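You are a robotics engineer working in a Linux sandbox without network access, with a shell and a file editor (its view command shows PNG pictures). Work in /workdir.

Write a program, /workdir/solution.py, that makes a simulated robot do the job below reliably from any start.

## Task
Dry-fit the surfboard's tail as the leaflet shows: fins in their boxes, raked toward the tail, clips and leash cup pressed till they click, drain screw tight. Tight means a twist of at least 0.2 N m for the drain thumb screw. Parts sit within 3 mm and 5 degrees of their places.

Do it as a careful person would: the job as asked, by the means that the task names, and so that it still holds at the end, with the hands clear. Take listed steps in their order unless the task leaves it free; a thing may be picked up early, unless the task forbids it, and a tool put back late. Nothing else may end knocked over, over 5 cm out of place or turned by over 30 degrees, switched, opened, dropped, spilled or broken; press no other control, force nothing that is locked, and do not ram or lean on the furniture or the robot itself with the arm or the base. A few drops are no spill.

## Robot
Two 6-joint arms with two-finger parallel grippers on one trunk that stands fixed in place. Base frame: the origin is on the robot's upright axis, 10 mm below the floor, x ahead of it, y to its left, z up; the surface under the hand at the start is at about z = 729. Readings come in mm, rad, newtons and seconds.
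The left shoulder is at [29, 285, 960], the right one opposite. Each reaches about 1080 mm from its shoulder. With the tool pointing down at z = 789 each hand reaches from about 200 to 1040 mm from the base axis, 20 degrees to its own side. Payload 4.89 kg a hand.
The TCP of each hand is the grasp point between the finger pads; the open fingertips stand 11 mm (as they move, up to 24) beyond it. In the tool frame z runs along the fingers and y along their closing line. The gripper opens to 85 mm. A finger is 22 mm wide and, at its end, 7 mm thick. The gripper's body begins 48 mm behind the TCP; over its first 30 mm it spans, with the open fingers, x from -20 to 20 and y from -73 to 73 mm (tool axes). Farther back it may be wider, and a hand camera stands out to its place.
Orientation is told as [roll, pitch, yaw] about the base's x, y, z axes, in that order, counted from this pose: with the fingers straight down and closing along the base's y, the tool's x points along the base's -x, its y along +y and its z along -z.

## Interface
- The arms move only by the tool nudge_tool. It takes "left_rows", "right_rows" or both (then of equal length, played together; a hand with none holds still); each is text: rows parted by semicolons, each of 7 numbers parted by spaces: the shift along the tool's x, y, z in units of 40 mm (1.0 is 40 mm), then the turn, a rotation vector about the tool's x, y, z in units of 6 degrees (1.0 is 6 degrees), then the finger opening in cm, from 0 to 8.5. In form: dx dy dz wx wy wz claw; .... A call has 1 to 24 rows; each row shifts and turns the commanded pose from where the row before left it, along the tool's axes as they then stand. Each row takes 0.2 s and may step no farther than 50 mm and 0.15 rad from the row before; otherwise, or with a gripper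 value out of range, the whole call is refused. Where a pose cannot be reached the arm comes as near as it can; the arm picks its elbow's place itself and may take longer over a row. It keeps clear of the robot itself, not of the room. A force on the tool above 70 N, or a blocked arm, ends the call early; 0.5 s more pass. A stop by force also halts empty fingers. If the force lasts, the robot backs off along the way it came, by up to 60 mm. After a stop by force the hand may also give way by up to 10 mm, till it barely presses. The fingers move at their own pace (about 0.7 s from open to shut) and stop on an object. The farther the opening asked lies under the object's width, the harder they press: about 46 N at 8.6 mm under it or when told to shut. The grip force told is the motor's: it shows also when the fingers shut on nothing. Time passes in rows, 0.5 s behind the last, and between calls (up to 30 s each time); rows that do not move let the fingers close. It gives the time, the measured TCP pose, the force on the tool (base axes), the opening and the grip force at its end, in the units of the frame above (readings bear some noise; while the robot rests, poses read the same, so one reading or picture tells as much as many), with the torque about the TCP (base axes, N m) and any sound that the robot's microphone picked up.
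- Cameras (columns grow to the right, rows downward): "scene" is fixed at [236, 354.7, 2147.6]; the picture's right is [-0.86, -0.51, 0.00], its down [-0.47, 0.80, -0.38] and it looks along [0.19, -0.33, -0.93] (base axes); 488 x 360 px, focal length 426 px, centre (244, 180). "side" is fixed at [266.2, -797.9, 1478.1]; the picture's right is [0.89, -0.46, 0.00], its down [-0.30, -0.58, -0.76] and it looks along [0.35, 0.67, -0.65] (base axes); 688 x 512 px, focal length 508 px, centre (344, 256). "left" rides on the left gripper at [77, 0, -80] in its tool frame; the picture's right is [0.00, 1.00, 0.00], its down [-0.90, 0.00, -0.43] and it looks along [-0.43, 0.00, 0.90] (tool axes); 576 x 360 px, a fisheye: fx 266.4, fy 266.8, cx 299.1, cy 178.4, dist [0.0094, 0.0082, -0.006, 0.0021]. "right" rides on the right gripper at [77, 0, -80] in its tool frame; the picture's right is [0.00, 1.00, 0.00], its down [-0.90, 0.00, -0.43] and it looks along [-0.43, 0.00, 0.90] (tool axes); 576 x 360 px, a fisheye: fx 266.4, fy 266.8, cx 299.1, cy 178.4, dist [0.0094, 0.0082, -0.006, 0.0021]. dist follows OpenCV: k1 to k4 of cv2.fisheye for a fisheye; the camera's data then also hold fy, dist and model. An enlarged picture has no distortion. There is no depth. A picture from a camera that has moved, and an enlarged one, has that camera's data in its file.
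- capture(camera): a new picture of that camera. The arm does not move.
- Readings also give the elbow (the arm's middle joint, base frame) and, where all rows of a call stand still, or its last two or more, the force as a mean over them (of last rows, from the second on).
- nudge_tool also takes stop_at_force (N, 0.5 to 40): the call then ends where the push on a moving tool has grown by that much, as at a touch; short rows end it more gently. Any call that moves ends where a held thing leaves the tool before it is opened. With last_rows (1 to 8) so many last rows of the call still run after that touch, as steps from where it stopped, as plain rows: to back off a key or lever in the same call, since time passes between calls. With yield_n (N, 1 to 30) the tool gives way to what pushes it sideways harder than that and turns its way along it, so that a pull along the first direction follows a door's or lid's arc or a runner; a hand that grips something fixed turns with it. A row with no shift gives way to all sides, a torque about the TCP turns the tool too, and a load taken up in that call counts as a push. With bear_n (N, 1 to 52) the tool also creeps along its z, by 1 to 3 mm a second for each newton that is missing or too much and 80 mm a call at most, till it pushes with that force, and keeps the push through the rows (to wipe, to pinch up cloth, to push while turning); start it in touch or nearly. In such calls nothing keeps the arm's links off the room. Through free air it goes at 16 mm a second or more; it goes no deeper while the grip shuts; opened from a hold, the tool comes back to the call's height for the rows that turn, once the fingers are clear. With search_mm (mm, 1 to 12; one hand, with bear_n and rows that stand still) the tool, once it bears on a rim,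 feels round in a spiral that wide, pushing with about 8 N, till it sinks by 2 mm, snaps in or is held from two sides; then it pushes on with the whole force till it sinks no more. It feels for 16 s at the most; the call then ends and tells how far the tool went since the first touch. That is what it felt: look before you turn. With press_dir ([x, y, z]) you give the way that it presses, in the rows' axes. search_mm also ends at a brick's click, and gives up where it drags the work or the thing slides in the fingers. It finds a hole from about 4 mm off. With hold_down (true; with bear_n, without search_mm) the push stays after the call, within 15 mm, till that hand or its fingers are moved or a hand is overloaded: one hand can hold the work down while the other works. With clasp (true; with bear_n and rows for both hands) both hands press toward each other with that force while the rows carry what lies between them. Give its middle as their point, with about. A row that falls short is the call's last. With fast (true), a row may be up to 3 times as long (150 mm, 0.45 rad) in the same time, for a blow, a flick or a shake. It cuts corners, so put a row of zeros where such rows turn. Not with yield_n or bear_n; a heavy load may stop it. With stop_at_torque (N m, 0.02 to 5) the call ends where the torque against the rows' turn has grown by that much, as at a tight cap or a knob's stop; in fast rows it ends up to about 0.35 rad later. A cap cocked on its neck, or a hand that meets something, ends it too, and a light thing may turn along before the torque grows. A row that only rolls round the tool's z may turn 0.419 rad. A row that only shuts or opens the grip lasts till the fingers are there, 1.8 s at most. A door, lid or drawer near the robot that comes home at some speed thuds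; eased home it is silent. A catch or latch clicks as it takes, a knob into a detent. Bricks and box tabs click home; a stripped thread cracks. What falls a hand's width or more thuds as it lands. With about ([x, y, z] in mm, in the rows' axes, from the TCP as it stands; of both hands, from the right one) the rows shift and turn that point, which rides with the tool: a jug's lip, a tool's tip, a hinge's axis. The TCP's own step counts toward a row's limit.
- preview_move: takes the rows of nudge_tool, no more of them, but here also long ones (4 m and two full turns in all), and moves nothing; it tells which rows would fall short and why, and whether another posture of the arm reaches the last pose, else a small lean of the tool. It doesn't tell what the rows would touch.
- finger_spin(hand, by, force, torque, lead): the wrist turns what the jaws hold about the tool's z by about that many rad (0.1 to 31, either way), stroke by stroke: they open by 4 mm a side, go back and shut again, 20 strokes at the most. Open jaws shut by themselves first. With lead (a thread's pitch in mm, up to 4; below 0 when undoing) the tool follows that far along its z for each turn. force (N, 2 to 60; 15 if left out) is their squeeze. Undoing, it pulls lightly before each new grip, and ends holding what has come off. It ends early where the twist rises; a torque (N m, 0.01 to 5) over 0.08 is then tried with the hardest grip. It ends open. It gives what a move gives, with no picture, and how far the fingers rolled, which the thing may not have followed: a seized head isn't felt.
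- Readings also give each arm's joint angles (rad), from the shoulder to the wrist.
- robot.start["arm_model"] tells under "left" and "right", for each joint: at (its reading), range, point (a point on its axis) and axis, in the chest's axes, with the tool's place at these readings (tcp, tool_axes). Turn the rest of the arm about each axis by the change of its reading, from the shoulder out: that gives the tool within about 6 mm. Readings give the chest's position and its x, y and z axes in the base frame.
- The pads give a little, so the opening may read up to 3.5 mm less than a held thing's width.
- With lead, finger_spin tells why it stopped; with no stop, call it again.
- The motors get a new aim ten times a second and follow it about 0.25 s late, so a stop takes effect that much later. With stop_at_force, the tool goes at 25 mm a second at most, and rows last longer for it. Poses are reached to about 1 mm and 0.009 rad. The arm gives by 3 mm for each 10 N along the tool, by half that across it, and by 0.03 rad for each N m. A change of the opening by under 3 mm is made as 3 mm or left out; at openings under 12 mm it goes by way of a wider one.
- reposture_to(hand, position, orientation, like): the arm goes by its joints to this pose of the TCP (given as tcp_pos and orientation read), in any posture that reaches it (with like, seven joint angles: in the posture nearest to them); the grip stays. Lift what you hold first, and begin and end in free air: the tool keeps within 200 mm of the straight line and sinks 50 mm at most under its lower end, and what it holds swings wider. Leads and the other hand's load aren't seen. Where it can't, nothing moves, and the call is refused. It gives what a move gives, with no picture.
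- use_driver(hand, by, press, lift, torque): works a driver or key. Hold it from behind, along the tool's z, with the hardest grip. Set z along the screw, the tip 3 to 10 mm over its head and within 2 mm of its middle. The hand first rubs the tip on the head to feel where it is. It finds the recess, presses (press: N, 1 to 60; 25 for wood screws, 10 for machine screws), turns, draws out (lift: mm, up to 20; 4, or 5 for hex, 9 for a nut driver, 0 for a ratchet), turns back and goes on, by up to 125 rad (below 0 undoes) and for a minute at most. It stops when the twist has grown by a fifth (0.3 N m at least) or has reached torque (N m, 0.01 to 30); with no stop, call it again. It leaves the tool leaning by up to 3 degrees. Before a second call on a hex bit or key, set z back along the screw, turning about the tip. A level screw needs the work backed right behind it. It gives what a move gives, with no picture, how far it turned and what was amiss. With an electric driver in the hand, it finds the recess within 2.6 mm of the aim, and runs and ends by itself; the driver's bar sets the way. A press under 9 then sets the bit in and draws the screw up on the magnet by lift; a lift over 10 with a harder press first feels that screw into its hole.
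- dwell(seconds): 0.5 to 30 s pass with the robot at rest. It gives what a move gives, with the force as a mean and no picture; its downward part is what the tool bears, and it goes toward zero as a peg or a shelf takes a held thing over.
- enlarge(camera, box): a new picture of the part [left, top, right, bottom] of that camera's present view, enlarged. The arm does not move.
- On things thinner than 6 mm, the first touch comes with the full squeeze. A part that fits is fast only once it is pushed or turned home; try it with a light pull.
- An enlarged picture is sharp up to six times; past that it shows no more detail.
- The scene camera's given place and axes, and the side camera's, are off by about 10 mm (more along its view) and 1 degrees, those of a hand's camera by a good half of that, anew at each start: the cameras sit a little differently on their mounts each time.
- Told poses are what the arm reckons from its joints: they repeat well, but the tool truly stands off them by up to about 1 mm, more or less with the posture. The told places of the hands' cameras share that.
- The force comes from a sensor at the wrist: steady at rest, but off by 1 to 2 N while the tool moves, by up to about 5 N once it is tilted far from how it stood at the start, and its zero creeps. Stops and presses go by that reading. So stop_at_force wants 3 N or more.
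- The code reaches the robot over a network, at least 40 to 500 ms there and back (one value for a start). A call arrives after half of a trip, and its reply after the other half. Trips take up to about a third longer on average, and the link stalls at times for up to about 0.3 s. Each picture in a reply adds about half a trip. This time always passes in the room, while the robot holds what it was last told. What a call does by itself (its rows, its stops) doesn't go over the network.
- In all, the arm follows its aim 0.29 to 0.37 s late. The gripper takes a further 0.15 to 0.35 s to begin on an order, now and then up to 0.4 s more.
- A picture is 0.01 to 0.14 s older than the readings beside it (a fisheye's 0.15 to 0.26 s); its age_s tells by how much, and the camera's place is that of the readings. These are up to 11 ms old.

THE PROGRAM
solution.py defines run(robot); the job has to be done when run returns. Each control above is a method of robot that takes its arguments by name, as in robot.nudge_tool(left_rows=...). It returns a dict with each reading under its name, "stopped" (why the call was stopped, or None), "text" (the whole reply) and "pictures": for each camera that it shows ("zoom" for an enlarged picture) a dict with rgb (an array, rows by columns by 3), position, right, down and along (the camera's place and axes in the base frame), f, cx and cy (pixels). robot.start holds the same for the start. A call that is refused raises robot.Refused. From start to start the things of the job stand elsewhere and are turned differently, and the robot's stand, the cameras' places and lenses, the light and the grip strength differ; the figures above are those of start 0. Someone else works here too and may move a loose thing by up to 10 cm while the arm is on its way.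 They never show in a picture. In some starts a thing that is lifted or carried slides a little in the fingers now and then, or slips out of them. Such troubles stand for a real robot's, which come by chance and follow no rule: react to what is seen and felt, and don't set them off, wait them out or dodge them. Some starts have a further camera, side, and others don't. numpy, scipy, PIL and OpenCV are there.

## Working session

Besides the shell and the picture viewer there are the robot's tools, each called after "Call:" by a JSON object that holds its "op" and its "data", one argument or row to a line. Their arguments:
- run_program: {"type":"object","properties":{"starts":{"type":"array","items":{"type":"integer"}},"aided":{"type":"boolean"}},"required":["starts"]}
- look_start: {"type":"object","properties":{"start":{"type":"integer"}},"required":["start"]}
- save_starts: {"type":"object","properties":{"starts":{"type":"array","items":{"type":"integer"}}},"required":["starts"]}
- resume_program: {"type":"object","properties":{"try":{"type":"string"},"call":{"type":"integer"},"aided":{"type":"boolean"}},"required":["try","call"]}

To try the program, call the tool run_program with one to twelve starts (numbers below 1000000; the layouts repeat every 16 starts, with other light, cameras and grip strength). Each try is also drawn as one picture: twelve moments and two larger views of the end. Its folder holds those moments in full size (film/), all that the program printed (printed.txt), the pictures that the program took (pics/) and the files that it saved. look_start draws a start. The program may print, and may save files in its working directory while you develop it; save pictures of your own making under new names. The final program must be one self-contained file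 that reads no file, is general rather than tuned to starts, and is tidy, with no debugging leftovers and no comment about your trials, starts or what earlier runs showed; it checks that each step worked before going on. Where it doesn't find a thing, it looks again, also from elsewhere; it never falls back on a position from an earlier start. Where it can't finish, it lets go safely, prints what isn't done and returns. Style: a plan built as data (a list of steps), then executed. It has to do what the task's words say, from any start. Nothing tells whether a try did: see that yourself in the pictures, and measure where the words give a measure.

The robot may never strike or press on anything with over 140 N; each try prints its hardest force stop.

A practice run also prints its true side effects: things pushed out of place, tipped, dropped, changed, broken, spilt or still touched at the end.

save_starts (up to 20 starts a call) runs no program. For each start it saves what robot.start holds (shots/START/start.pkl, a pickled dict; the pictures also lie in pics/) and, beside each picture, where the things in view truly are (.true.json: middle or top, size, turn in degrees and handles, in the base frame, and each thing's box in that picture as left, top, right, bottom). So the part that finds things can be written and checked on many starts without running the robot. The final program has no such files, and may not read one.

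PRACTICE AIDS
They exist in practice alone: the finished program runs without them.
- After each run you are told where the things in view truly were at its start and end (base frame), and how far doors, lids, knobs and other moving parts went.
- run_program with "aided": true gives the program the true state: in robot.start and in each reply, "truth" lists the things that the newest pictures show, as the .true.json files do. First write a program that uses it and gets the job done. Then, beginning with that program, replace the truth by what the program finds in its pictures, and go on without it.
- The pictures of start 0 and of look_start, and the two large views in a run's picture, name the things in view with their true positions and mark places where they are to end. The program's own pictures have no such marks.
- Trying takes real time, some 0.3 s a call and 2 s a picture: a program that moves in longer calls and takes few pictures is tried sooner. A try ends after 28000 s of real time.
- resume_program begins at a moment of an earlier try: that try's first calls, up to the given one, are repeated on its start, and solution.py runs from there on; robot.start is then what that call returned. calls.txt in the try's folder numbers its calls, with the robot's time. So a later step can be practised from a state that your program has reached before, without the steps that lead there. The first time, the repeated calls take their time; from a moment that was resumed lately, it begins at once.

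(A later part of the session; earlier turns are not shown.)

```bash
cd /workdir && cat src/e_bench.py src/f_grasps.py
```

```text
# --------------------------------------------------------------- the bench

WELL_SEEN = 0.7
MIDWAY = (700, -150)            # where both hands reach well
LOOKOUTS = lattice((-760, -150, 0), (160, 210, 0), 230)     # in the board's frame


@dataclass(eq=False)
class Part:
    kind: Kind
    pose: np.ndarray                # where it was last seen or let go
    score: float = 1.0              # how well it was seen; 0 when it has gone missing
    place: str = None               # where on the board it has been fitted
    fallen: bool = False            # whether it may lie on any of its faces

    @property
    def middle(self):
        return apply(self.pose, self.kind.middle)

    @property
    def points(self):
        return apply(self.pose, self.kind.points)

    def distance(self, points):
        return distances(apply(inv(self.pose), points), np.array([(self.kind.low, self.kind.high)]))[0]

    def write_off(self):
        self.score, self.place, self.fallen = 0, None, True


class Bench:
    """What is known of the things on the table."""

    def __init__(self, board, scale):
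        self.board, self.scale = board, scale
        self.table = board[2, 3] - BOARD_HEIGHT * scale
        self.kit = make_kit(scale)
        self.parts = [Part(self.kit[name], board, 0) for name in STOCK if name not in TABS for _ in range(STOCK[name])]
        self.racked = {y: Part(self.kit[name], None) for y, name in RACK_SLOTS.items()}
        x, y, z = lattice((-190, -250, -30), (400, 250, 0), 10).T
        hull = np.c_[x, y * np.interp(x, *BOARD_OUTLINE.T) / 250, z][(z == 0) | (abs(y) == 250) | (x == -190)]
        self.furniture = {"board": apply(board, hull * scale)}
        self.spots = np.zeros((0, 3))           # places on the table where something could be set down

    def cloud(self, *without):
        """Points on everything that the arms have to keep clear of."""
        return np.vstack([*self.furniture.values(),
                          *(part.points for part in self.parts if part.score and part not in without)])

    def screen(self):
        """Points on the tall things, which may hide others."""
        fins = [part for part in self.parts if part.kind.blade is not None and part.score]
        return np.vstack([self.furniture["board"], *(fin.points[::2] for fin in fins)])

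    def lookouts(self, focus):
        """Points on the table from which to look around, from focus outward."""
        points = [focus, *apply(self.board, LOOKOUTS * self.scale)]
        return [np.r_[point[:2], self.table] for point in sorted(points, key=lambda p: np.linalg.norm(p - focus))]

    def loose(self, name=None):
        return [part for part in self.parts if not part.place and name in (None, part.kind.name)]

    def missing(self):
        """The kinds of which some part has not been seen well."""
        return [name for name, count in STOCK.items()
                if sum(part.kind.name == name and part.score > WELL_SEEN for part in self.parts) < count]

    def take_stock(self, shot, centre):
        """Note the things around centre that stand as they came, on the table or in the rail."""
        sightings = [part for part in self.loose() if part.kind.blade is None]
        self.parts = [part for part in self.parts if part not in sightings]
        for part in sightings:
            in_view = part.kind.name in HOSTS and shot.shows(part.points[::7]).all()
            if in_view and part.kind.measure([shot], part.pose, shift(*part.middle), LEVEL)[1] < 0.3:
                part.score = 0
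        for kind in [self.kit[name] for name in self.missing() if name not in TABS]:
            foot = centre + RAIL_FEET.get(kind.name, 0) * self.scale * UP
            found = kind.spot(shot, foot, 230, STOCK[kind.name] + 2)
            sightings += [Part(kind, T, share) for T, share in found if share > 0.45]
        # The screw has nothing but its outline to go by, so the cup could pass for it.
        for part in sorted(sightings, key=lambda part: part.score * (-0.75 if part.kind.name == "screw" else -1)):
            rivals = [other for other in self.parts if other.kind.blade is None and other.score and part.score]
            if (sum(other.kind is part.kind for other in self.parts) < STOCK[part.kind.name]
                    and all(other.distance(np.vstack([part.points, part.middle])) > -2 for other in rivals)):
                self.parts.append(part)
        self.fill_rack()

    def guesses(self, shot, centre, kind):
        """Where around centre a part of that kind may lie on any face, on the table or the board; the best first."""
        found = [Part(kind, T, share) for level in (self.table, self.board[2, 3]) for face in kind.faces
                 if min(face) >= 0 or kind.blade is not None
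                 for T, share in kind.spot(shot, np.r_[centre[:2], level], 200, STOCK[kind.name] + 3, face)]
        return sorted(filter(self.is_new, found), key=lambda guess: -guess.score)

    def is_new(self, sighting):
        return all(part.distance([sighting.middle]) > 0 for part in self.parts if part.score)

    def note_rail(self):
        """The rail is where the screw and the clips stand."""
        tops = [apply(part.pose, lattice((-27, -27, 0), (27, 27, 0), 6) + part.kind.body.low[2] * UP)
                for part in self.loose() if part.kind.name in RAIL_FEET and part.score and not part.fallen]
        known = self.furniture.get("rail", np.zeros((1, 3)))
        if tops and max(np.linalg.norm(known - top.mean(0), axis=1).min() for top in tops) > 10:
            self.furniture["rail"] = np.vstack(tops)

    def note_table(self):
        """The table reaches at least as far as the things on it, and the leaflet is propped up behind the boxes."""
        boxes = np.vstack([part.points for part in self.parts if part.kind.name in HOSTS])
        back = apply(inv(self.board), boxes)[:, 1].min() - 25
        x, _, z = lattice((-430, 0, 0), (-150, 0, 280), 15).T
        hull = cv2.convexHull(self.cloud()[:, :2].astype(np.float32))
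        floor = shift(z=self.table - self.board[2, 3]) @ self.board
        self.furniture["leaflet"] = apply(floor, np.c_[x, back - 0.58 * z, z])
        self.spots = np.array([spot for spot in apply(floor, lattice((-560, back, 0), (-100, 260, 0), 22))
                               if cv2.pointPolygonTest(hull, spot[:2], True) > 35])

    def fitted(self, names, place):
        return next((part for part in self.parts if part.place == place and part.kind.name in names), None)

    def fill_rack(self):
        """Put the fins that have not been taken yet where the rack now stands."""
        rack, = self.loose("rack")
        for y, fin in self.racked.items() if rack.score else ():
            fin.pose = rack.pose @ shift(0, y * self.scale, rack.kind.high[2] - fin.kind.depth)
            if fin not in self.parts:
                self.parts.append(fin)

    def note_leans(self, shot):
        """See how far each fin leans in its slot."""
        leans = np.linspace(-0.2, 0.2, 21)
        for fin in self.racked.values():
            shares = np.array([fin.kind.colour_share(shot, fin.pose @ pose(turn=(lean, 0, 0))) for lean in leans])
            fin.pose = fin.pose @ pose(turn=(leans[shares > shares.max() - 0.02].mean(), 0, 0))
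            note('RACK', '%.2f' % shares.max(), leans[shares > shares.max() - 0.02])  #DBG

    def unrack(self, fin):
        self.racked = {y: other for y, other in self.racked.items() if other is not fin}

    def room(self, arm, T, opening, cloud, load=None):
        """The room to spare around an arm with its tool at T, and around its load (kind, grasp)."""
        blocks = hand_blocks(opening)
        blocks[0:8:2, 0, 1] = blocks[1:8:2, 1, 1] = 0       # nothing else may stand between the fingers either
        bottom = lowest(T, opening)
        near = cloud[cloud[:, 2] > bottom - 30]
        near = near[abs(near - T[:3, 3]).max(1) < 220]
        wrist = arm.wrist_points(T)
        links = np.vstack([wrist, np.linspace(wrist[2], arm.base, 12)[1:6]])
        high = cloud[cloud[:, 2] > links[:, 2].min() - 110]
        room = [*(distances(apply(inv(T), near), blocks) - HAND_MARGINS), bottom - self.table,
                np.linalg.norm(high[:, None] - links, axis=2).min(initial=1e3) - 80, links[:, 2].min() - self.table - 80]
        if load:
            kind, held = load[0], T @ inv(load[1])
            bottom = apply(held, kind.points)[:, 2].min()
            near = cloud[cloud[:, 2] > bottom - 30]
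            room += [*distances(apply(inv(held), near), np.array([(kind.low, kind.high)])), bottom - self.table - 22]
        return min(room)

    def resting_places(self, part, grasp, over):
        """Tool poses, like over but shifted and turned, that set a held part on the table; the most open first."""
        kind, things, places = part.kind, cKDTree(self.cloud(part)[:, :2]), []
        for yaw in np.arange(16) * np.pi / 8:
            T = pose(turn=yaw * UP) @ over
            outline = apply(T @ inv(grasp), kind.points[::len(kind.points) // 40])
            clear = things.query((self.spots[:, None] + outline)[..., :2], distance_upper_bound=60)[0].min(1)
            costs = 600 / np.clip(clear - 6, 1, 54) + np.linalg.norm(self.spots[:, :2] - MIDWAY, axis=1) / 50
            places += [(cost + awkwardness(T), shift(*spot) @ T)
                       for cost, spot in zip(costs[clear > 10], self.spots[clear > 10])]
        return [T for _, T in sorted(places, key=lambda place: place[0])[:1500]]

    def lanes(self, start, target):
        """Pairs of tool poses that lead from behind the tail, beside the keel, to a target over the board."""
        (behind, _, _), (x, y, _) = apply(inv(self.board), [start[:3, 3], target[:3, 3]])
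        height = max(min(start[2, 3], target[2, 3]), self.table + 85) - self.board[2, 3]
        if behind < -200 < x:
            for turn in (0, np.pi / 2, -np.pi / 2):
                stops = apply(self.board, [(-230, np.copysign(65, y), height), (x, np.copysign(65, y), height)])
                yield [upright(stop, turn) @ shift(*-target[:3, 3]) @ target for stop in stops]

    def exposure(self, way):
        """A measure of how long, how high and how near to the table's edges a way runs."""
        places = np.array([T[:3, 3] for T in way])
        risks = (places[:, 2] - TIP - self.table) * (1 + (apply(inv(self.board), places)[:, 1] / 150) ** 2)
        return np.linalg.norm(np.diff(places, axis=0), axis=1) @ risks[1:]

    def way_out(self, part):
        """The level shift that brings a part farthest from the things around it, and not toward the table's edges."""
        points, cloud = part.points[::3], self.cloud(part)
        around = cloud[(cloud[:, 2] > points[:, 2].min() + 2.5) & (abs(cloud - part.middle).max(1) < 300)]
        outline, overhang = cKDTree(points[:, :2]), 0.4 * np.clip(around[:, 2] - points[:, 2].max(), 0, 150)
        tightest = outline.query(around[:, :2])[0].min(initial=3) - 1
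        best, way = -np.inf, None
        for direction in circle(2, count=24)[:, :3]:
            for length in range(10, 90, 10):
                gaps = outline.query((around - length * direction)[:, :2])[0]
                if gaps.min(initial=3) < tightest:
                    break
                aside = abs(apply(inv(self.board), part.middle + length * direction)[1])
                merit = (gaps - overhang).min(initial=25) - max(0, aside - 150) - length / 20
                if merit > best:
                    best, way = merit, length * direction
        return way

    def seat(self, kind, place):
        """The pose of the opening that takes a part, and the edges by which it is seen."""
        x, y, size = np.multiply({**POCKETS, **HOLES}[place], self.scale)
        mouth = self.board @ shift(x, y)
        host = self.fitted(HOSTS, place)
        if kind.name in HOSTS:
            pocket = rectangle(size + 0.85, 30 * self.scale + 0.85, 1, corner=3.5)
            return mouth, pocket if place in POCKETS else circle(size + 0.55, 1)
        ahead = size / 2 - SOCKET * self.scale if kind.name == "clip" else 0.0
        edges = moved(shift(-ahead, 0, -host.kind.high[2]), host.kind.marks)
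        mouth = mouth @ shift(ahead, 0, host.pose[2, 3] + host.kind.high[2] - mouth[2, 3])
        return mouth, edges[abs(edges[:, 0]) < 9] if kind.name == "clip" else edges


# ------------------------------------------------------------------ grasps
# A grasp is the tool's pose in the frame of the part that it holds.

BITE = 10.0                     # how far the fingertips reach down a part's sides
PITCHES = (0, 0.17, -0.17, 0.35, -0.35, 0.52, -0.52)


def hold_at(x, z, pitch, turn=0.0, roll=0.0):
    """A grasp with the fingertips at x, z; without turn the camera is on the part's +x side."""
    return pose(turn=turn * UP) @ tool((x, 0, z), np.pi, pitch, roll) @ shift(z=-TIP)


def turns_of(kind):
    return np.arange(0, 2 * np.pi, np.pi / 4 if kind.name in UNKEYED else np.pi)


def between_pads(kind, grasp):
    """Where the part begins and ends along the closing line."""
    x, y, z = apply(inv(grasp), kind.points).T
    y = y[(abs(x) < 13) & (z < TIP + 1)]
    return (y.min(), y.max()) if len(y) else (0.0, 0.0)


def opening_for(kind, grasp):
    return min(85, np.ptp(between_pads(kind, grasp)) + (8 if kind.blade is None else 20))


def reach_in(kind, grasp):
    """How far a held part can go into its seat before the fingers would land."""
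    return min(kind.depth, lowest(grasp, opening_for(kind, grasp) - 8) - 2)


def fitting_holds(kind):
    """The grasps with which a part can be put into its seat, the best first."""
    if kind.blade is not None:
        x, z = 0.62 * kind.blade[0, 0] + 0.38 * kind.blade[-1, 0], 0.835 * kind.depth + 0.165 * kind.high[2]
        return [hold_at(x, z, pitch) for pitch in (-0.22, -0.35, -0.52)]
    return [hold_at(0, kind.high[2] - BITE + 8 * abs(np.sin(pitch)), pitch, turn)
            for pitch in PITCHES for turn in turns_of(kind)]


def tip_holds(kind):
    """Grasps near a fin's tip, which leave its root free for the other hand."""
    x, _, z = kind.blade[kind.blade[:, 2].argmax()] + (34, 0, -38)
    return [hold_at(x, z + higher, pitch) for pitch in (1.05, 0.87, 0.7, 0.52) for higher in (0, 6, 12)]


def pressing_holds(kind):
    """Tool poses whose lowest edge of the fingertips lies on the middle of the part's top."""
    return [hold_at(0, kind.high[2], pitch, turn) @ shift(x=11 * np.sign(pitch))
            for pitch in PITCHES for turn in turns_of(kind)]


def face_holds(kind):
    """Grasps by a fin's faces, all around its blade."""
    for edge, slant, way in itertools.product(kind.rim()[4::7], (0, 0.5, -0.5), (0, np.pi)):
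        x, _, z = edge[:3] - 16 * edge[6:9]
        yield hold_at(x, z, slant - np.arctan2(edge[6], edge[8])) @ pose(turn=way * UP)


def fin_holds(kind):
    """Grasps on a fallen fin, by its faces or across its edges, each with a figure for how poorly it holds."""
    yield from ((grasp, 0) for grasp in face_holds(kind))
    narrows = [(kind.blade[13], 0.93), (kind.blade[14], 0.77), ((kind.body.high[0] + 2.5, 0, 7), np.pi / 2),
               ((0, 0, 1), 0), (kind.blade[12], 1.07)]      # points, and the slope of the way across through them
    for (flaw, (point, slope)), face, turn, pitch in itertools.product(enumerate(narrows), kind.faces, (0, np.pi), PITCHES):
        frame = pose(point, (0, np.pi / 2 - slope, 0)) @ pose(turn=face)
        yield frame @ hold_at(0, 11 * abs(np.sin(pitch)) - 3, pitch, turn), flaw + 30 * abs(pitch)


def body_holds(part):
    """Grasps from above on a part as it lies, each with a figure for how poorly it holds."""
    body = part.kind.body
    spins = np.arange(-1, 3) * np.pi / 8 if body.round else (0,)
    for spin, face, turn in itertools.product(spins, part.kind.faces, np.arange(4) * np.pi / 2):
        frame = pose((body.low + body.high) / 2, spin * UP) @ pose(turn=face) @ pose(turn=turn * UP)
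        length, width, height = abs(frame[:3, :3].T) @ (body.high - body.low)
        if tilt_of(part.pose @ frame) > 0.8 or width > 75:
            continue
        reach, places = min(height / 2, 12), int(max(0, length / 2 - 10) / 15)
        for place, pitch, roll, shallow in itertools.product(
                range(-places, places + 1), (0, 0.4, -0.4, 0.78, -0.78, 1.05, -1.05), (0, 0.15, -0.15, 0.3, -0.3), range(3)):
            grasp = frame @ hold_at(15 * place, height / 2 - reach, pitch, roll=roll) @ shift(z=reach * (0.3 - 0.4 * shallow))
            yield grasp, abs(place) + 2 * shallow ** 2 * (1 + 10 * abs(roll))


def lifting_holds(part):
    """The grasps of either sort around which the hand fits; first those that right the part most, and are handiest."""
    kind, holds = part.kind, []
    for grasp, flaw in body_holds(part) if kind.blade is None else fin_holds(kind):
        grasp = grasp @ shift(y=np.mean(between_pads(kind, grasp)))
        palm = hand_blocks(np.ptp(between_pads(kind, grasp)))[4:]
        if (part.pose @ grasp)[2, 2] < -0.4 and distances(apply(inv(grasp), kind.points), palm).min() > 1:
            holds.append((stance(kind, grasp)[0], awkwardness(part.pose @ grasp) + flaw, grasp))
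    return [grasp for *_, grasp in sorted(holds, key=lambda hold: hold[:2])]


def righting_holds(part, rank):
    """Those of them that lead to a face of better rank, for a part that rests on the plane z = 0."""
    return [grasp for grasp in lifting_holds(part) if stance(part.kind, grasp)[0] < rank
            and lowest(part.pose @ grasp, opening_for(part.kind, grasp)) > 0]


def stance(kind, grasp):
    """The rank of the best face on which a part that is held so can be set down, and the tool's pose for that."""
    square = pose(turn=kind.body.round * np.arctan2(grasp[0, 1], grasp[1, 1]) * UP) @ grasp
    for rank, face in enumerate(kind.faces):
        T = kind.resting(face) @ square
        if T[2, 2] < -0.45 and abs(T[2, 1]) < 0.5 and lowest(T, opening_for(kind, grasp)) > 0:
            return rank, T
    return len(FACES), kind.resting(swing(grasp[:3, 2], -UP)) @ grasp


def awkwardness(T):
    """How far a tool pose is from hanging straight down with the camera toward the robot."""
    _, _, _, *lean, yaw = split(T)
    return 8 * np.hypot(*lean) + 30 * abs(T[2, 1]) + 2 * max(0, -T[2, 0]) + (yaw + 0.6) ** 2 / 5
```

```bash
cd /workdir && sed -n 1,330p src/g_job.py
```

```text
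# ----------------------------------------------------------------- the job

BOARD_VIEWS = (     # camera distance, yaw and slant for calibrating a hand's camera
    (330, 0.0, (0, 0)), (280, -1.57, (0, 0.4)), (260, 1.2, (0.2, 0.2)),
    (260, 0.0, (0.6, 0)), (220, -1.3, (0.5, 0)), (260, -1.57, (0, -0.5)),
)
MEETING_PLACES = [(x, y, height) for height in (50, 110, 170, 230)      # where both hands reach well
                  for x, y in ((700, -150), (700, -50), (640, -150), (640, 0))]
SEAT_VIEWS = ((0, 0, 60), (0, 48, 24), (0, -48, 24), (30, 0, 40), (-30, 0, 40),
              (0, 0, 80), (0, 30, 50), (0, -30, 50), (25, 0, 90))
SEAT_TRIES = ((0, 0), (0, 0), (-0.7, 0), (0, 0.6), (0, -0.6), (0.7, 0), (-1.3, 0), (1.3, 0))


class Job:
    """The left arm fits every part; the right arm brings it those that lie out of its reach."""

    def __init__(self, robot):
        self.robot = robot
        self.arms = [Arm(robot, hand) for hand in HANDS]
        self.fitter, self.helper = self.arms
        self.bench = None

    def other(self, arm):
        return self.helper if arm is self.fitter else self.fitter

    # ---- getting about

    def free(self, arm, T, opening, cloud, load=None, room=0.0):
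        """Whether the arm can stand at T, and rise from there, without touching the cloud."""
        return (min(arm.slack(T), arm.slack(shift(z=15) @ T)) > 4
                and all(self.bench.room(arm, shift(z=z) @ T, opening, cloud, load) > room for z in (0, 25, 50, 80)))

    def park(self, arm):
        place = tool((400, 680 * SIDE[arm.hand], 1120))
        if gap(arm.aim, place)[0] > 50:
            self.travel(arm, place, alone=False)

    def leg(self, arm, ends, cloud):
        """The lowest way from over one pose to over another that leaves room, and how much room it lacks."""
        load, opening = arm.part and (arm.part.kind, arm.grasp), max(arm.width, arm.opening)
        heights, least = [T[2, 3] for T in ends], np.inf
        for height in np.arange(min(heights), max(heights) + 260, 20):
            over = [arm.drawn_in(shift(z=max(0, height - T[2, 3])) @ T) for T in ends]
            poses = [arm.drawn_in(T) for T in over[:1] + between(*over, 38)]
            lack = max(0, 15 - min(self.bench.room(arm, T, opening, cloud, load) for T in poses))
            if lack < least:
                way, least = [poses[0], *poses, poses[-1]], lack
            if not lack:
                break
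        return way, least

    def travel(self, arm, target, alone=True):
        """Go to target; alone, the other arm first gets out of the way.

        A part is carried low and away from the table's edges.
        """
        other, bench = self.other(arm), self.bench
        if alone:
            self.park(other)
        if bench is None:
            return arm.move(target, rest=1)
        cloud, routes = np.vstack([bench.cloud(arm.part), other.cloud(other.pose, other.width)]), []
        for lane in [[], *(bench.lanes(arm.aim, target) if arm.part else ())]:
            stops = [arm.aim, *lane, target]
            ways, lacks = zip(*(self.leg(arm, ends, cloud) for ends in zip(stops, stops[1:])))
            way = sum(ways, [])
            routes.append((max(lacks), bench.exposure(way), way))
        note('ROUTES', ' '.join('%.0f/%.0f/%.0f' % (r[0], r[1] / 1000, max(T[2, 3] for T in r[2]) - TIP - bench.board[2, 3]) for r in routes)) if len(routes) > 1 else 0  #DBG
        arm.move(*min(routes, key=lambda route: route[:2])[2], target, rest=1)

    # ---- looking

    def calibrate(self):
        """Find the board, the kit's scale and where the hands' cameras truly sit."""
        board, _ = sight_board(self.fitter.first_shot, upright((700, 250, 800), 0), 1.0)
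        first = board = upright(board[:3, 3], yaw_of(board))
        scale = start = 1.0
        for arm, views, spread in ((self.fitter, BOARD_VIEWS, (30, 30, 30, 0.003, 0.003, 0.05, 0.05)),
                                   (self.helper, BOARD_VIEWS[:3], (0.7, 0.7, 0.7, 0.002, 0.002, 0.002, 0.0005))):
            sights = []
            for view in views:
                self.travel(arm, arm.viewpoint(board[:3, 3], *view))
                shot = arm.shoot()
                seen, share = sight_board(shot, board, scale)
                if share > WELL_SEEN:
                    sights.append((shot, seen))
                    arm.mount, board, scale = solve_mount(sights, first, start, spread)
            if len(sights) < 2:
                raise Setback("the board was not found")
            self.bench = self.bench or Bench(board, scale)
            first, start = board, scale

    def look_down(self, point, distance, slant=(0.0, 0.0)):
        """Point the nearer hand's camera at the point; returns that arm."""
        arm = min(self.arms, key=lambda arm: np.linalg.norm(arm.base - point))
        arm.opening, cloud = 85, self.bench.cloud()
        views = [arm.viewpoint(point, distance + more, 0.0, slant) for more in range(0, 300, 30)]
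        self.travel(arm, next((T for T in views if self.free(arm, T, 85, cloud, room=30)), views[-1]))
        return arm

    def survey(self, focus):
        """Look over the table, from focus outward, till every part has been seen well."""
        bench, visited = self.bench, []
        points = lookouts = bench.lookouts(focus)
        while points and (bench.missing() or not visited):
            visited.append(points[0])
            bench.take_stock(self.look_down(points[0], 370).shoot(screen=bench.screen()), points[0])
            doubts = [np.r_[part.middle[:2], bench.table] for part in bench.loose() if 0 < part.score <= WELL_SEEN]
            points = [point for point in doubts + lookouts if np.linalg.norm(visited - point, axis=1).min() > 40]
        bench.note_rail()

    def take_stock(self):
        self.survey(apply(self.bench.board, (-350, 100, 0)))
        unseen = [name for name in STOCK if not any(part.score for part in self.bench.loose(name))]
        if unseen:
            raise Setback(f"no {unseen[0]} was found")
        self.bench.note_table()

    def seek(self, part):
        """Find a part that has fallen and may lie any way up."""
        bench, kind = self.bench, part.kind
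        for point in bench.lookouts(part.middle):
            first = self.look_down(point, 370).shoot(screen=bench.screen())
            guesses = bench.guesses(first, point, kind)
            for _ in range(2):
                near = [guess for guess in guesses if guesses[0].distance([guess.middle]) < 25]
                guesses = [guess for guess in guesses if guess not in near]
                if not near or near[0].score < 0.2:
                    break
                best, shots = near[0], [first]
                across = unit(max(best.pose[:2, 2], best.pose[:2, 1] / 2, key=np.linalg.norm))
                for slant in (0.55, -0.55):
                    arm = self.look_down(best.middle, 200 + kind.high[0], slant * across)
                    shots.append(arm.shoot(padded(best.points, 25), bench.cloud()))
                T, score = kind.triangulate(shots, [guess.pose for guess in near[:8]])
                note('SEEK', kind.name, '%.2f' % score, T is not None and six(T), ['%.2f' % g.score for g in near])  #DBG
                if score > 0.65 and bench.is_new(Part(kind, T)):
                    part.pose, part.score, part.fallen = T, 1.0, True
                    return bench.take_stock(first, point)

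    def find(self, kind):
        """The loose parts of that kind, after a new look for those that have gone missing."""
        for part in self.bench.loose(kind.name):
            if not part.score and not part.fallen:
                self.survey(part.middle)
        for part in self.bench.loose(kind.name):
            if not part.score:
                self.seek(part)
        parts = [part for part in self.bench.loose(kind.name) if part.score]
        if not parts:
            raise Setback(f"no {kind.name} was found")
        return [part for part in parts if part.fallen] or parts

    def look_at(self, arm, part):
        """Measure a resting part from where the arm is."""
        shot = part.kind.filtered(arm.shoot(padded(part.points, 10), self.bench.screen()))
        T, share = best_fit(part.kind.measure([shot], nudge @ part.pose, nudge @ shift(*part.middle), LEVEL, reaches)
                            for reaches in ((6, 3, 1.5, 0.8), (1.5, 1, 0.8)) for nudge in NUDGES)
        note('LOOK %.2f' % share, six(inv(part.pose) @ T))  #DBG
        if share < 0.55:
            part.score = 0
            raise Setback(f"the {part.kind.name} is not where it was")
        part.pose = T

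    def side_shot(self, arm, part, axis, alone=True):
        """A picture of the part, taken as nearly along the level axis as there is room; or None."""
        other, points = self.other(arm), part.points[::3]
        screen = np.vstack([self.bench.cloud(part), other.cloud(other.pose, other.width)])
        axis = unit(axis * (1, 1, 0)) * np.sign(axis @ (points[0] - arm.base))
        ways = [apply(pose(turn=-turn * SIDE[arm.hand] * UP), axis) for turn in (0, 0.4, -0.4, 0.7)]
        views = [arm.viewpoint(part.middle, distance, np.arctan2(way[1], way[0]), slant * way[:2])
                 for distance in (230, 280, 340) for slant in (1.5, 1.0, 0.7, -0.7) for way in ways]
        views = [T for T in views if self.free(arm, T, 85, np.vstack([screen, points]), room=25)]
        if not views:
            return None
        arm.opening = 85
        self.travel(arm, max(views, key=lambda T: min(0.9, round(arm.would_show(T, points, screen), 1))), alone)
        return arm.shoot(padded(points, 15), self.bench.cloud(part), hand_at(other.pose, other.width))

    def gauge(self):
        """The helper looks from the side at how the part sits in the fitter's fingers."""
        arm, part, cloud = self.fitter, self.fitter.part, self.bench.cloud(self.fitter.part)
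        shows = [tool((x, y, self.bench.table + height + 60), -np.pi / 2) for x, y, height in MEETING_PLACES]
        if not any(distance < 60 and angle < 0.7 for distance, angle in (gap(arm.pose, T) for T in shows)):
            self.travel(arm, next((T for T in shows if self.free(arm, T, 40, cloud, (part.kind, arm.grasp), 30)), shows[-1]))
        part.pose = arm.held
        shot = self.side_shot(self.helper, part, arm.pose[:3, 1], alone=False)
        seen, score = part.kind.slid(shot, part.pose, arm.pads) if shot else (None, 0.0)
        note('GAUGE %.2f' % score, seen is not None and six(inv(arm.pads) @ seen @ inv(part.pose) @ arm.pads))  #DBG
        if score < 0.4:
            raise Setback(f"the {part.kind.name} is not seen in the fingers")
        slide = inv(arm.pose) @ seen @ arm.grasp
        arm.grasp = arm.grasp @ inv(pose(slide[:3, 3] * (1, 0, 1), turn_of(slide) * (0, 1, 0)))

    def look_in_hand(self, sunk=-1.0):
        """Measure the held part with the fitter's own camera; returns whether that can be relied on."""
        arm, kind = self.fitter, self.fitter.part.kind
        shot = arm.shoot(apply(arm.held, arm.held_edges[:, :3] + 6 * arm.held_edges[:, 6:9]))
        if kind.blade is None:
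            spread, reaches = (1.5, 1, 1, 0.01, 0.04, 0.015), (1.5, 1, 0.6, 0.4)
        else:
            spread, reaches = (1, 1, 0.5, 0.003, 0.003, 0.003), (4, 2.5, 1.2, 0.6)
        T, share = kind.measure([kind.filtered(shot)], arm.held, arm.pads, spread, reaches, sunk)
        if kind.name in HOSTS and share < 0.85:
            other, score = kind.slid(shot, arm.held, arm.pads)
            T, share = (other, score) if score > share + 0.1 else (T, share)
        note('HAND %.2f' % share, six(inv(arm.pads) @ T @ inv(arm.held) @ arm.pads))  #DBG
        # Of the other parts this camera sees too little to tell one slide from another.
        if share < 0.45 or kind.name not in HOSTS and not arm.doubts and gap(T, arm.held)[0] > 2.5:
            return False
        arm.grasp = inv(T) @ arm.pose
        return True

    # ---- taking and passing on

    def close_on(self, arm, part, target, flat=False):
        """Bring the open fingers around a part and grip it; for a flat one they go down to what it lies on."""
        start, opening = arm.aim, arm.opening
        if arm.feel(target @ shift(z=14 * flat), force=4 if flat else 6) and not flat:
            arm.move(start, step=10)
            raise Setback(f"the fingers met something on their way to the {part.kind.name}")
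        width = np.ptp(between_pads(part.kind, inv(part.pose) @ target))
        if flat:
            arm.move(arm.pose @ shift(z=tip_at(opening) - tip_at(width) - 0.5))
        grasp = inv(part.pose) @ arm.aim
        arm.grip(0)
        if arm.width < 1 or abs(arm.width - width) > 8:
            arm.grip(opening)
            arm.move(start, step=10)
            raise Setback(f"the fingers did not close on the {part.kind.name}")
        arm.part, arm.grasp, arm.doubts = part, grasp, 0

    def let_go(self, arm):
        part, part.pose = arm.part, arm.held
        arm.grip(arm.width + (8 if part.kind.blade is None else 16))
        arm.part = None
        return part

    def pick(self, part, arm, grasp, opening):
        arm.opening = opening
        self.travel(arm, arm.drawn_in(shift(z=60) @ part.pose @ grasp))
        if part.kind.blade is None:
            self.look_at(arm, part)
        target = part.pose @ grasp
        back = shift(*20 * unit(UP - target[2, 1] * target[:3, 1]))
        arm.move(arm.drawn_in(back @ target), step=20)
        try:
            self.close_on(arm, part, target, flat=part.kind.blade is not None and abs(grasp[1, 1]) < 0.5)
        except Setback:
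            part.score = 0
            raise
        arm.rise(15, 5)

    def draw_fin(self, fin):
        """The helper draws a fin from the rack."""
        arm, bench = self.helper, self.bench
        rack, = self.find(bench.kit["rack"])
        arm.opening = 85
        self.travel(arm, arm.viewpoint(apply(rack.pose, (40, 0, 0)), 370, -1.0))
        self.look_at(arm, rack)
        bench.fill_rack()
        bench.note_leans(arm.shoot(padded(np.vstack([part.points for part in bench.racked.values()]), 25)))
        cloud = bench.cloud(fin)
        # At the arm's full stretch, the closing fingers tip the fin toward it by its play in the slot.
        leanings = [(arm.leant(fin.pose, grasp, 0.3), grasp) for grasp in tip_holds(fin.kind)]
        ways = [(min(85, opening + 2 * gap(T @ grasp, fin.pose @ grasp)[0]), T, grasp)
                for T, grasp in leanings for opening in (48, 34, 24) if tilt_of(T) < max(0.13, tilt_of(fin.pose) + 0.01)]
        way = next((way for way in ways if self.free(arm, way[1] @ way[2], way[0], cloud)), None)
        if way is None:
            raise Setback(f"the {fin.kind.name} cannot be reached")
        arm.opening, leaning, grasp = way
        self.travel(arm, arm.drawn_in(leaning @ shift(z=70) @ grasp))
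        fin.pose = leaning
        try:
            self.close_on(arm, fin, leaning @ grasp)
        except Setback:
            if fin.fallen:          # missed twice: it is no longer in its slot
                bench.unrack(fin)
                fin.write_off()
            fin.fallen = True
            raise
        bench.unrack(fin)
        arm.move(leaning @ shift(z=20) @ grasp, step=5)

    def meeting(self, part, giver, hold, grasps):
        """Where a part that the giver holds so can be passed on, and with which of the grasps; or None."""
        taker, cloud, opening = self.other(giver), self.bench.cloud(part), opening_for(part.kind, hold)
        for grasp in grasps:
            if (distances(apply(inv(grasp) @ hold, hand_points(opening)), hand_blocks(30)) - HAND_MARGINS).min() < 4:
                continue
            left, right = (T[:3, 2] for T in ((grasp, hold) if taker is self.fitter else (hold, grasp)))
            for yaw, share, place in itertools.product((0, -0.3, 0.3, -0.6, 0.6), (0.8, 0.6, 0.45), MEETING_PLACES):
                level = pose(turn=swing(share * left + (1 - share) * right, -UP))
                x, y, _ = apply(level, right - left)
                T = upright(place + self.bench.table * UP, np.arctan2(x, y) + yaw) @ level
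                offer, take = T @ hold, T @ grasp
                if (min(giver.slack(offer), taker.slack(take)) > 60 and max(offer[2, 2], take[2, 2]) < -0.38
                        and self.free(giver, offer, opening, cloud, (part.kind, hold), 20)
                        and self.free(taker, take, 30, np.vstack([cloud, giver.cloud(offer, opening)]), room=4)):
                    return T, grasp
        return None

    def hand_over(self, giver, meeting, grasp):
        taker, part = self.other(giver), giver.part
        self.travel(giver, meeting @ giver.grasp)
        part.pose, taker.opening = giver.held, 30
        self.travel(taker, part.pose @ grasp @ shift(z=-75), alone=False)
        self.close_on(taker, part, part.pose @ grasp)
        self.let_go(giver)
        giver.move(giver.aim @ shift(z=-70), step=20)

    def first_free(self, part, ways, cloud):
        """The first of the ways (arm, grasp) to take a part for which there is room, with its opening; or None."""
        return next(((arm, grasp, opening) for arm, grasp in ways if arm.slack(part.pose @ grasp) > 0
                     for opening in opening_for(part.kind, grasp) - np.array([0, 4])
                     if self.free(arm, part.pose @ grasp, opening, cloud)), None)

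    def set_down(self, arm, grasps=()):
        """Stand the held part on a free place, as nearly upright as the hold allows.

        It is turned so that it can be taken with one of the grasps, or else with a hold that rights it further.
        """
        part, kind, cloud = arm.part, arm.part.kind, self.bench.cloud(arm.part)
        rank, over = stance(kind, arm.grasp)
        better = itertools.product(self.arms, righting_holds(Part(kind, over @ inv(arm.grasp)), rank)[:6])
        onward = list(better) if rank else [(self.fitter, grasp) for grasp in grasps]
        target = None
        for T in self.bench.resting_places(part, arm.grasp, over):
```

```bash
cd /workdir && sed -n 331,626p src/g_job.py
```

```text
            if self.free(arm, shift(z=2) @ T, arm.width + 8, cloud):
                leads_on = all(self.first_free(Part(kind, shift(x, -x) @ T @ inv(arm.grasp)), onward, cloud) for x in (5, -5))
                if leads_on or target is None:
                    target = T
                if leads_on:
                    break
        if target is None:
            raise Setback(f"there is no room to set the {kind.name} down")
        note('DOWN', rank, leads_on, six(target))  #DBG
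        self.travel(arm, shift(z=25) @ target)
        arm.feel(shift(z=-5) @ target, force=4)
        self.let_go(arm)
        if part.fallen or arm.doubts:
            part.write_off()
        arm.move(arm.drawn_in(arm.aim @ shift(z=-35)), step=10)

    def drag(self, part):
        """Draw a part that is hemmed in into the open, with the shut fingertips pressed on its top."""
        points, cloud, way = part.points, self.bench.cloud(part), self.bench.way_out(part)
        centre = points.mean(0)[:2]
        top = np.r_[centre, points[np.linalg.norm(points[:, :2] - centre, axis=1) < 9, 2].max()]
        touches = sorted((tool(top, yaw, pitch) @ shift(11 * np.sign(pitch), 0, -TIP)
                          for yaw in np.arange(-6, 6) * np.pi / 6 for pitch in (0, 0.4, -0.4, 0.8, -0.8)), key=awkwardness)
        for T, arm in itertools.product(touches, self.arms) if way is not None else ():
            if all(self.free(arm, shift(*share * way + 2 * UP) @ T, 0, cloud) for share in (0, 0.5, 1)):
                break
        else:
            raise Setback(f"the {part.kind.name} cannot be taken where it lies")
        arm.opening, arm.clicked = 0, False
        self.travel(arm, arm.drawn_in(shift(z=20) @ T))
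        part.write_off()
        if arm.feel(shift(z=-6) @ T, force=4):
            arm.bear(7)
            arm.play(between(arm.aim, shift(*way) @ arm.aim, 4))
        arm.rise(30)

    def ways_to_lift(self, part, grasps):
        """Arms with their grasps: first the fitter with the grasps that are wanted, then what helps most."""
        if tilt_of(part.pose) < 0.7:
            overhead = 12 * (part.kind.name in RAIL_FEET)      # a hidden shank is best judged from over its head
            yield from ((self.fitter, grasp) for grasp in sorted(
                grasps, key=lambda grasp: awkwardness(part.pose @ grasp) + overhead * abs(grasp[2, 0] - 0.34)))
        holds = lifting_holds(part)
        if part.kind.blade is not None:
            yield from ((self.helper, hold) for hold in holds
                        if self.helper.slack(part.pose @ hold) > 0 and self.meeting(part, self.helper, hold, grasps))
        yield from ((arm, hold) for hold in holds for arm in self.arms)

    def take_up(self, kind, grasps):
        parts = sorted(self.find(kind), key=lambda part: np.linalg.norm(part.middle - self.fitter.base))
        if parts[-1] in self.bench.racked.values():
            return self.draw_fin(parts[-1])
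        for count, part in itertools.product((len(grasps), None), parts):
            way = self.first_free(part, itertools.islice(self.ways_to_lift(part, grasps), count), self.bench.cloud(part))
            if way:
                return self.pick(part, *way)
        self.drag(parts[0])

    def ready(self, place):
        """Whether the fitter holds its part so that it can be fitted at place."""
        arm, kind = self.fitter, self.fitter.part.kind
        gaps = [gap(arm.grasp, grasp) for grasp in fitting_holds(kind)]
        if arm.doubts > 1 or abs(arm.grasp[2, 1]) > 0.1 or not any(far < 14 and angle < 0.22 for far, angle in gaps):
            return False
        if arm.doubts or kind.blade is not None:
            self.gauge()
        return (reach_in(kind, arm.grasp) >= (6 if kind.blade is None else kind.depth)
                and self.seating(kind, place, arm.grasp) is not None)

    def fetch(self, kind, place):
        """Get a part of that kind into the fitter's hand, held so that it can be fitted at place."""
        grasps = [grasp for grasp in fitting_holds(kind) if self.seating(kind, place, grasp) is not None]
        for _ in range(12):
            arm = next((arm for arm in self.arms if arm.part), None)
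            if arm is None:
                self.take_up(kind, grasps)
            elif arm is self.fitter and self.ready(place):
                return
            else:
                wanted = kind.blade is not None and (grasps if arm is self.helper else tip_holds(kind))
                way = wanted and self.meeting(arm.part, arm, arm.grasp, wanted)
                self.hand_over(arm, *way) if way else self.set_down(arm, grasps)
        raise Setback(f"no good hold on the {kind.name} was found")

    # ---- fitting

    def seating(self, kind, place, grasp):
        """How a part that is held so is best turned in its seat's frame to be fitted, or None."""
        arm, mouth = self.fitter, self.bench.seat(kind, place)[0]
        cloud, down = self.bench.cloud(*self.bench.loose(kind.name)), shift(z=-reach_in(kind, grasp))
        turns = (0,) if kind.blade is not None else turns_of(kind)
        entries = [arm.leant(down @ mouth @ pose(turn=turn * UP), grasp, 0.14) for turn in turns]
        return next((inv(down @ mouth) @ T for T in sorted(entries, key=lambda T: awkwardness(T @ grasp))
                     if self.free(arm, T @ grasp, opening_for(kind, grasp), cloud)), None)

    def sight_seat(self, place):
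        """Measure the held part and its seat with the same camera from the same pose; returns the seat's mouth."""
        arm, bench, part = self.fitter, self.bench, self.fitter.part
        kind, cloud = part.kind, bench.cloud(part)
        turn = self.seating(kind, place, arm.grasp)
        if turn is None:
            raise Setback(f"the {kind.name} cannot be fitted as it is held")
        mouth, edges = bench.seat(kind, place)
        points = apply(mouth, edges[:, :3])
        views = [arm.drawn_in(mouth @ shift(*aside) @ turn @ arm.grasp) for aside in SEAT_VIEWS]
        views = [T for T in views if self.free(arm, T, arm.width, cloud, (kind, arm.grasp), 3)] or views[:1]

        def merit(T):
            held = T @ inv(arm.grasp)
            return (min(0.8, arm.would_show(T, points, cloud, [(held, kind.low - 1, kind.high + 1)]))
                    + round(arm.would_show(T, apply(held, arm.held_edges[:, :3]), cloud), 1) / 3)

        self.travel(arm, max(views, key=merit))
        turn = self.seating(kind, place, arm.grasp) if self.look_in_hand() else None
        if turn is None:
            raise Setback(f"the {kind.name} has shifted in the fingers")
        shot = arm.shoot(apply(mouth, edges[:, :3] + 4 * edges[:, 6:9]), cloud, [(arm.held, kind.low - 1, kind.high + 1)])
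        mouth, share = best_fit(refine([(shot, edges)], mouth @ nudge, (2, 2, 0.3, 0.002, 0.002, 0.005), (2, 1, 0.6))
                                for nudge in NUDGES)
        note('SEAT %.2f' % share, six(inv(bench.seat(kind, place)[0]) @ mouth), 'lean %.2f' % tilt_of(turn))  #DBG
        if share < 0.55:
            raise Setback(f"the seat for the {kind.name} is not clear")
        return mouth, turn

    def insert(self, place):
        """Put the held part into its seat as far as the fingers allow, and let go."""
        arm, part = self.fitter, self.fitter.part
        kind = part.kind
        foot = corners([(kind.solids[0].low, kind.solids[0].high * (1, 1, 0))])
        arm.clicked = False
        for offset in SEAT_TRIES:
            mouth, turn = self.sight_seat(place)
            above, depth = mouth @ shift(*offset, 3) @ turn @ arm.grasp, reach_in(kind, arm.grasp)
            arm.move(arm.drawn_in(shift(z=15) @ above), step=20)
            arm.settle(above, apply(inv(arm.grasp), foot), 0.3)
            arm.feel(shift(z=-3 - depth - 3 * (depth == kind.depth)) @ arm.aim, force=10)
            if kind.name.endswith("box"):       # caught at one end, it would have swung in the fingers
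                self.look_in_hand(depth)
            sunk = -apply(inv(mouth) @ arm.held, foot)[:, 2].max()
            note('SUNK %.1f of %.1f' % (sunk, depth))  #DBG
            # A fin that is held leaning wedges in its slot part way, and drops home when it is let go.
            if sunk > (4 if kind.blade is None else min(depth, 1 / (tilt_of(turn) + 1e-3)) - 2):
                break
            arm.move(above, step=4)
            if not self.ready(place):
                raise Setback(f"the {kind.name} has swung in the fingers")
        else:
            raise Setback(f"the {kind.name} does not go into its seat")
        self.let_go(arm)
        part.pose, part.place = mouth @ shift(z=-kind.depth), place
        arm.rise(25 if kind.blade is None else 75)
        return part

    def hold_on(self, part, grasps, opening):
        """The handiest of the tool poses on a fitted part at which the fitter has room."""
        cloud = self.bench.cloud(part)
        top = shift(z=part.kind.high[2])
        poses = sorted((self.fitter.leant(part.pose @ top, inv(top) @ grasp, 0.2) @ inv(top) @ grasp for grasp in grasps),
                       key=awkwardness)
        target = next((T for T in poses if self.free(self.fitter, T, opening, cloud)), None)
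        if target is None:
            raise Setback(f"there is no room to work on the {part.kind.name}")
        self.fitter.opening = opening
        self.travel(self.fitter, self.fitter.drawn_in(shift(z=25) @ target))
        self.fitter.grip(opening)
        return target

    def proud(self, part):
        """How far the fitter's fingertips stand above where the top of the fitted part belongs."""
        note('PROUD %.1f' % (lowest(inv(part.pose) @ self.fitter.pose, self.fitter.width) - part.kind.high[2]))  #DBG
        return lowest(inv(part.pose) @ self.fitter.pose, self.fitter.width) - part.kind.high[2]

    def touch(self, part):
        """Set the fingertips on a part, to feel that it stands in its seat."""
        arm, kind = self.fitter, part.kind
        top = self.hold_on(part, pressing_holds(kind), 2 * kind.high[1] - 10 if kind.name in HOSTS else 0)
        if not arm.feel(shift(z=-5) @ top, force=4) or self.proud(part) > kind.depth - 1:
            part.write_off()
            raise Setback(f"the {kind.name} does not stand in its seat")

    def press(self, part, force=14):
        """Press a part home with the fingertips and check its height."""
        self.touch(part)
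        self.fitter.bear(force)
        proud = self.proud(part)
        self.fitter.rise(30)
        if not -3 < proud < 1.5:
            raise Setback(f"the top of the {part.kind.name} is {proud:.1f} mm off its height")
        part.pose = shift(z=proud) @ part.pose

    def click(self, part):
        self.press(part, 62)
        if not self.fitter.clicked:
            raise Setback(f"the {part.kind.name} did not click")

    def tighten(self, part):
        arm, kind = self.fitter, part.kind
        target = self.hold_on(part, [hold_at(0, kind.high[2] - 6, 0, turn) for turn in turns_of(kind)], 40)
        arm.feel(target)
        for _ in range(4):
            stopped = arm.call("finger_spin", hand=arm.hand, by=20, force=25, torque=0.3, lead=1.5)["stopped"]
            if stopped:
                break
        arm.aim, arm.opening = arm.pose, 40
        arm.rise(30)
        self.touch(part)
        proud = self.proud(part)
        arm.rise(30)
        if "torque" not in str(stopped) or proud > 2:
            raise Setback(f"the screw is not tight and home: {stopped}, {proud:.1f} mm proud")

    def inspect(self, fin):
        """Check from the side that a fin stands right down in its box."""
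        for arm in self.arms:
            shot = self.side_shot(arm, fin, fin.pose[:3, 1])
            seen, share = fin.kind.measure([shot] if shot else [], fin.pose, fin.pose, (2, 0.3, 3, 0.01, 0.05, 0.003),
                                           (10, 5, 2.5, 1.2, 0.8), fin.kind.depth)
            if share > 0.45:
                distance, angle = gap(seen, fin.pose)
                if distance < 2.5 and angle < 0.06:
                    return
                fin.pose, fin.place, fin.fallen = seen, None, True
                raise Setback(f"the {fin.kind.name} does not stand right")
        fin.write_off()
        raise Setback(f"the {fin.kind.name} is not seen in its box")

    def fit(self, name, place, finish):
        part = self.bench.fitted([name], place)
        if part is None:
            self.fetch(self.bench.kit[name], place)
            part = self.insert(place)
        getattr(self, finish)(part)

    # ---- setbacks

    def recover(self):
        """Get clear of what was met, and write off what has left the fingers."""
        for arm in self.arms:
            arm.aim = arm.pose
            if np.linalg.norm(arm.read("contact_force")) > 9:
                arm.play(between(arm.aim, arm.drawn_in(shift(z=15) @ arm.aim), 5))
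            if arm.part:
                arm.grip(0)
                arm.doubts += 1
                if arm.width < 1:
                    self.let_go(arm).write_off()

    def stand_clear(self):
        """Set down what is still held, and take both hands away."""
        for arm in self.arms:
            if arm.part:
                self.set_down(arm)
        for arm in self.arms:
            self.park(arm)

    def attempt(self, action, *details):
        """Do a step of the plan, anew after each setback; returns whether it got done."""
        for _ in range(8):
            try:
                getattr(self, action)(*details)
                return True
            except (Setback, self.robot.Refused) as trouble:
                print(f"setback: {trouble}")
                self.recover()
        return False


PLAN = [
    ("calibrate",),
    ("take_stock",),
    ("fit", "short box", "rear left", "press"),
    ("fit", "medium box", "front left", "press"),
    ("fit", "long box", "middle", "press"),
    ("fit", "medium box", "front right", "press"),
    ("fit", "short box", "rear right", "press"),
    ("fit", "collar", "drain", "press"),
    ("fit", "cup", "leash", "click"),
    ("fit", "screw", "drain", "tighten"),
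    ("fit", "keel", "middle", "inspect"),
    ("fit", "large fin", "front right", "inspect"),
    ("fit", "large fin", "front left", "inspect"),
    ("fit", "small fin", "rear right", "inspect"),
    ("fit", "small fin", "rear left", "inspect"),
    *[("fit", "clip", place, "click") for place in POCKETS],
]


def run(robot):
    job = Job(robot)
    left = list(itertools.dropwhile(lambda step: job.attempt(*step), PLAN))
    if not job.attempt("stand_clear"):
        left.append(("stand_clear",))
    for step in left:
        print("not done:", ", ".join(step))
    if not left:
        print("the tail is fitted")
```

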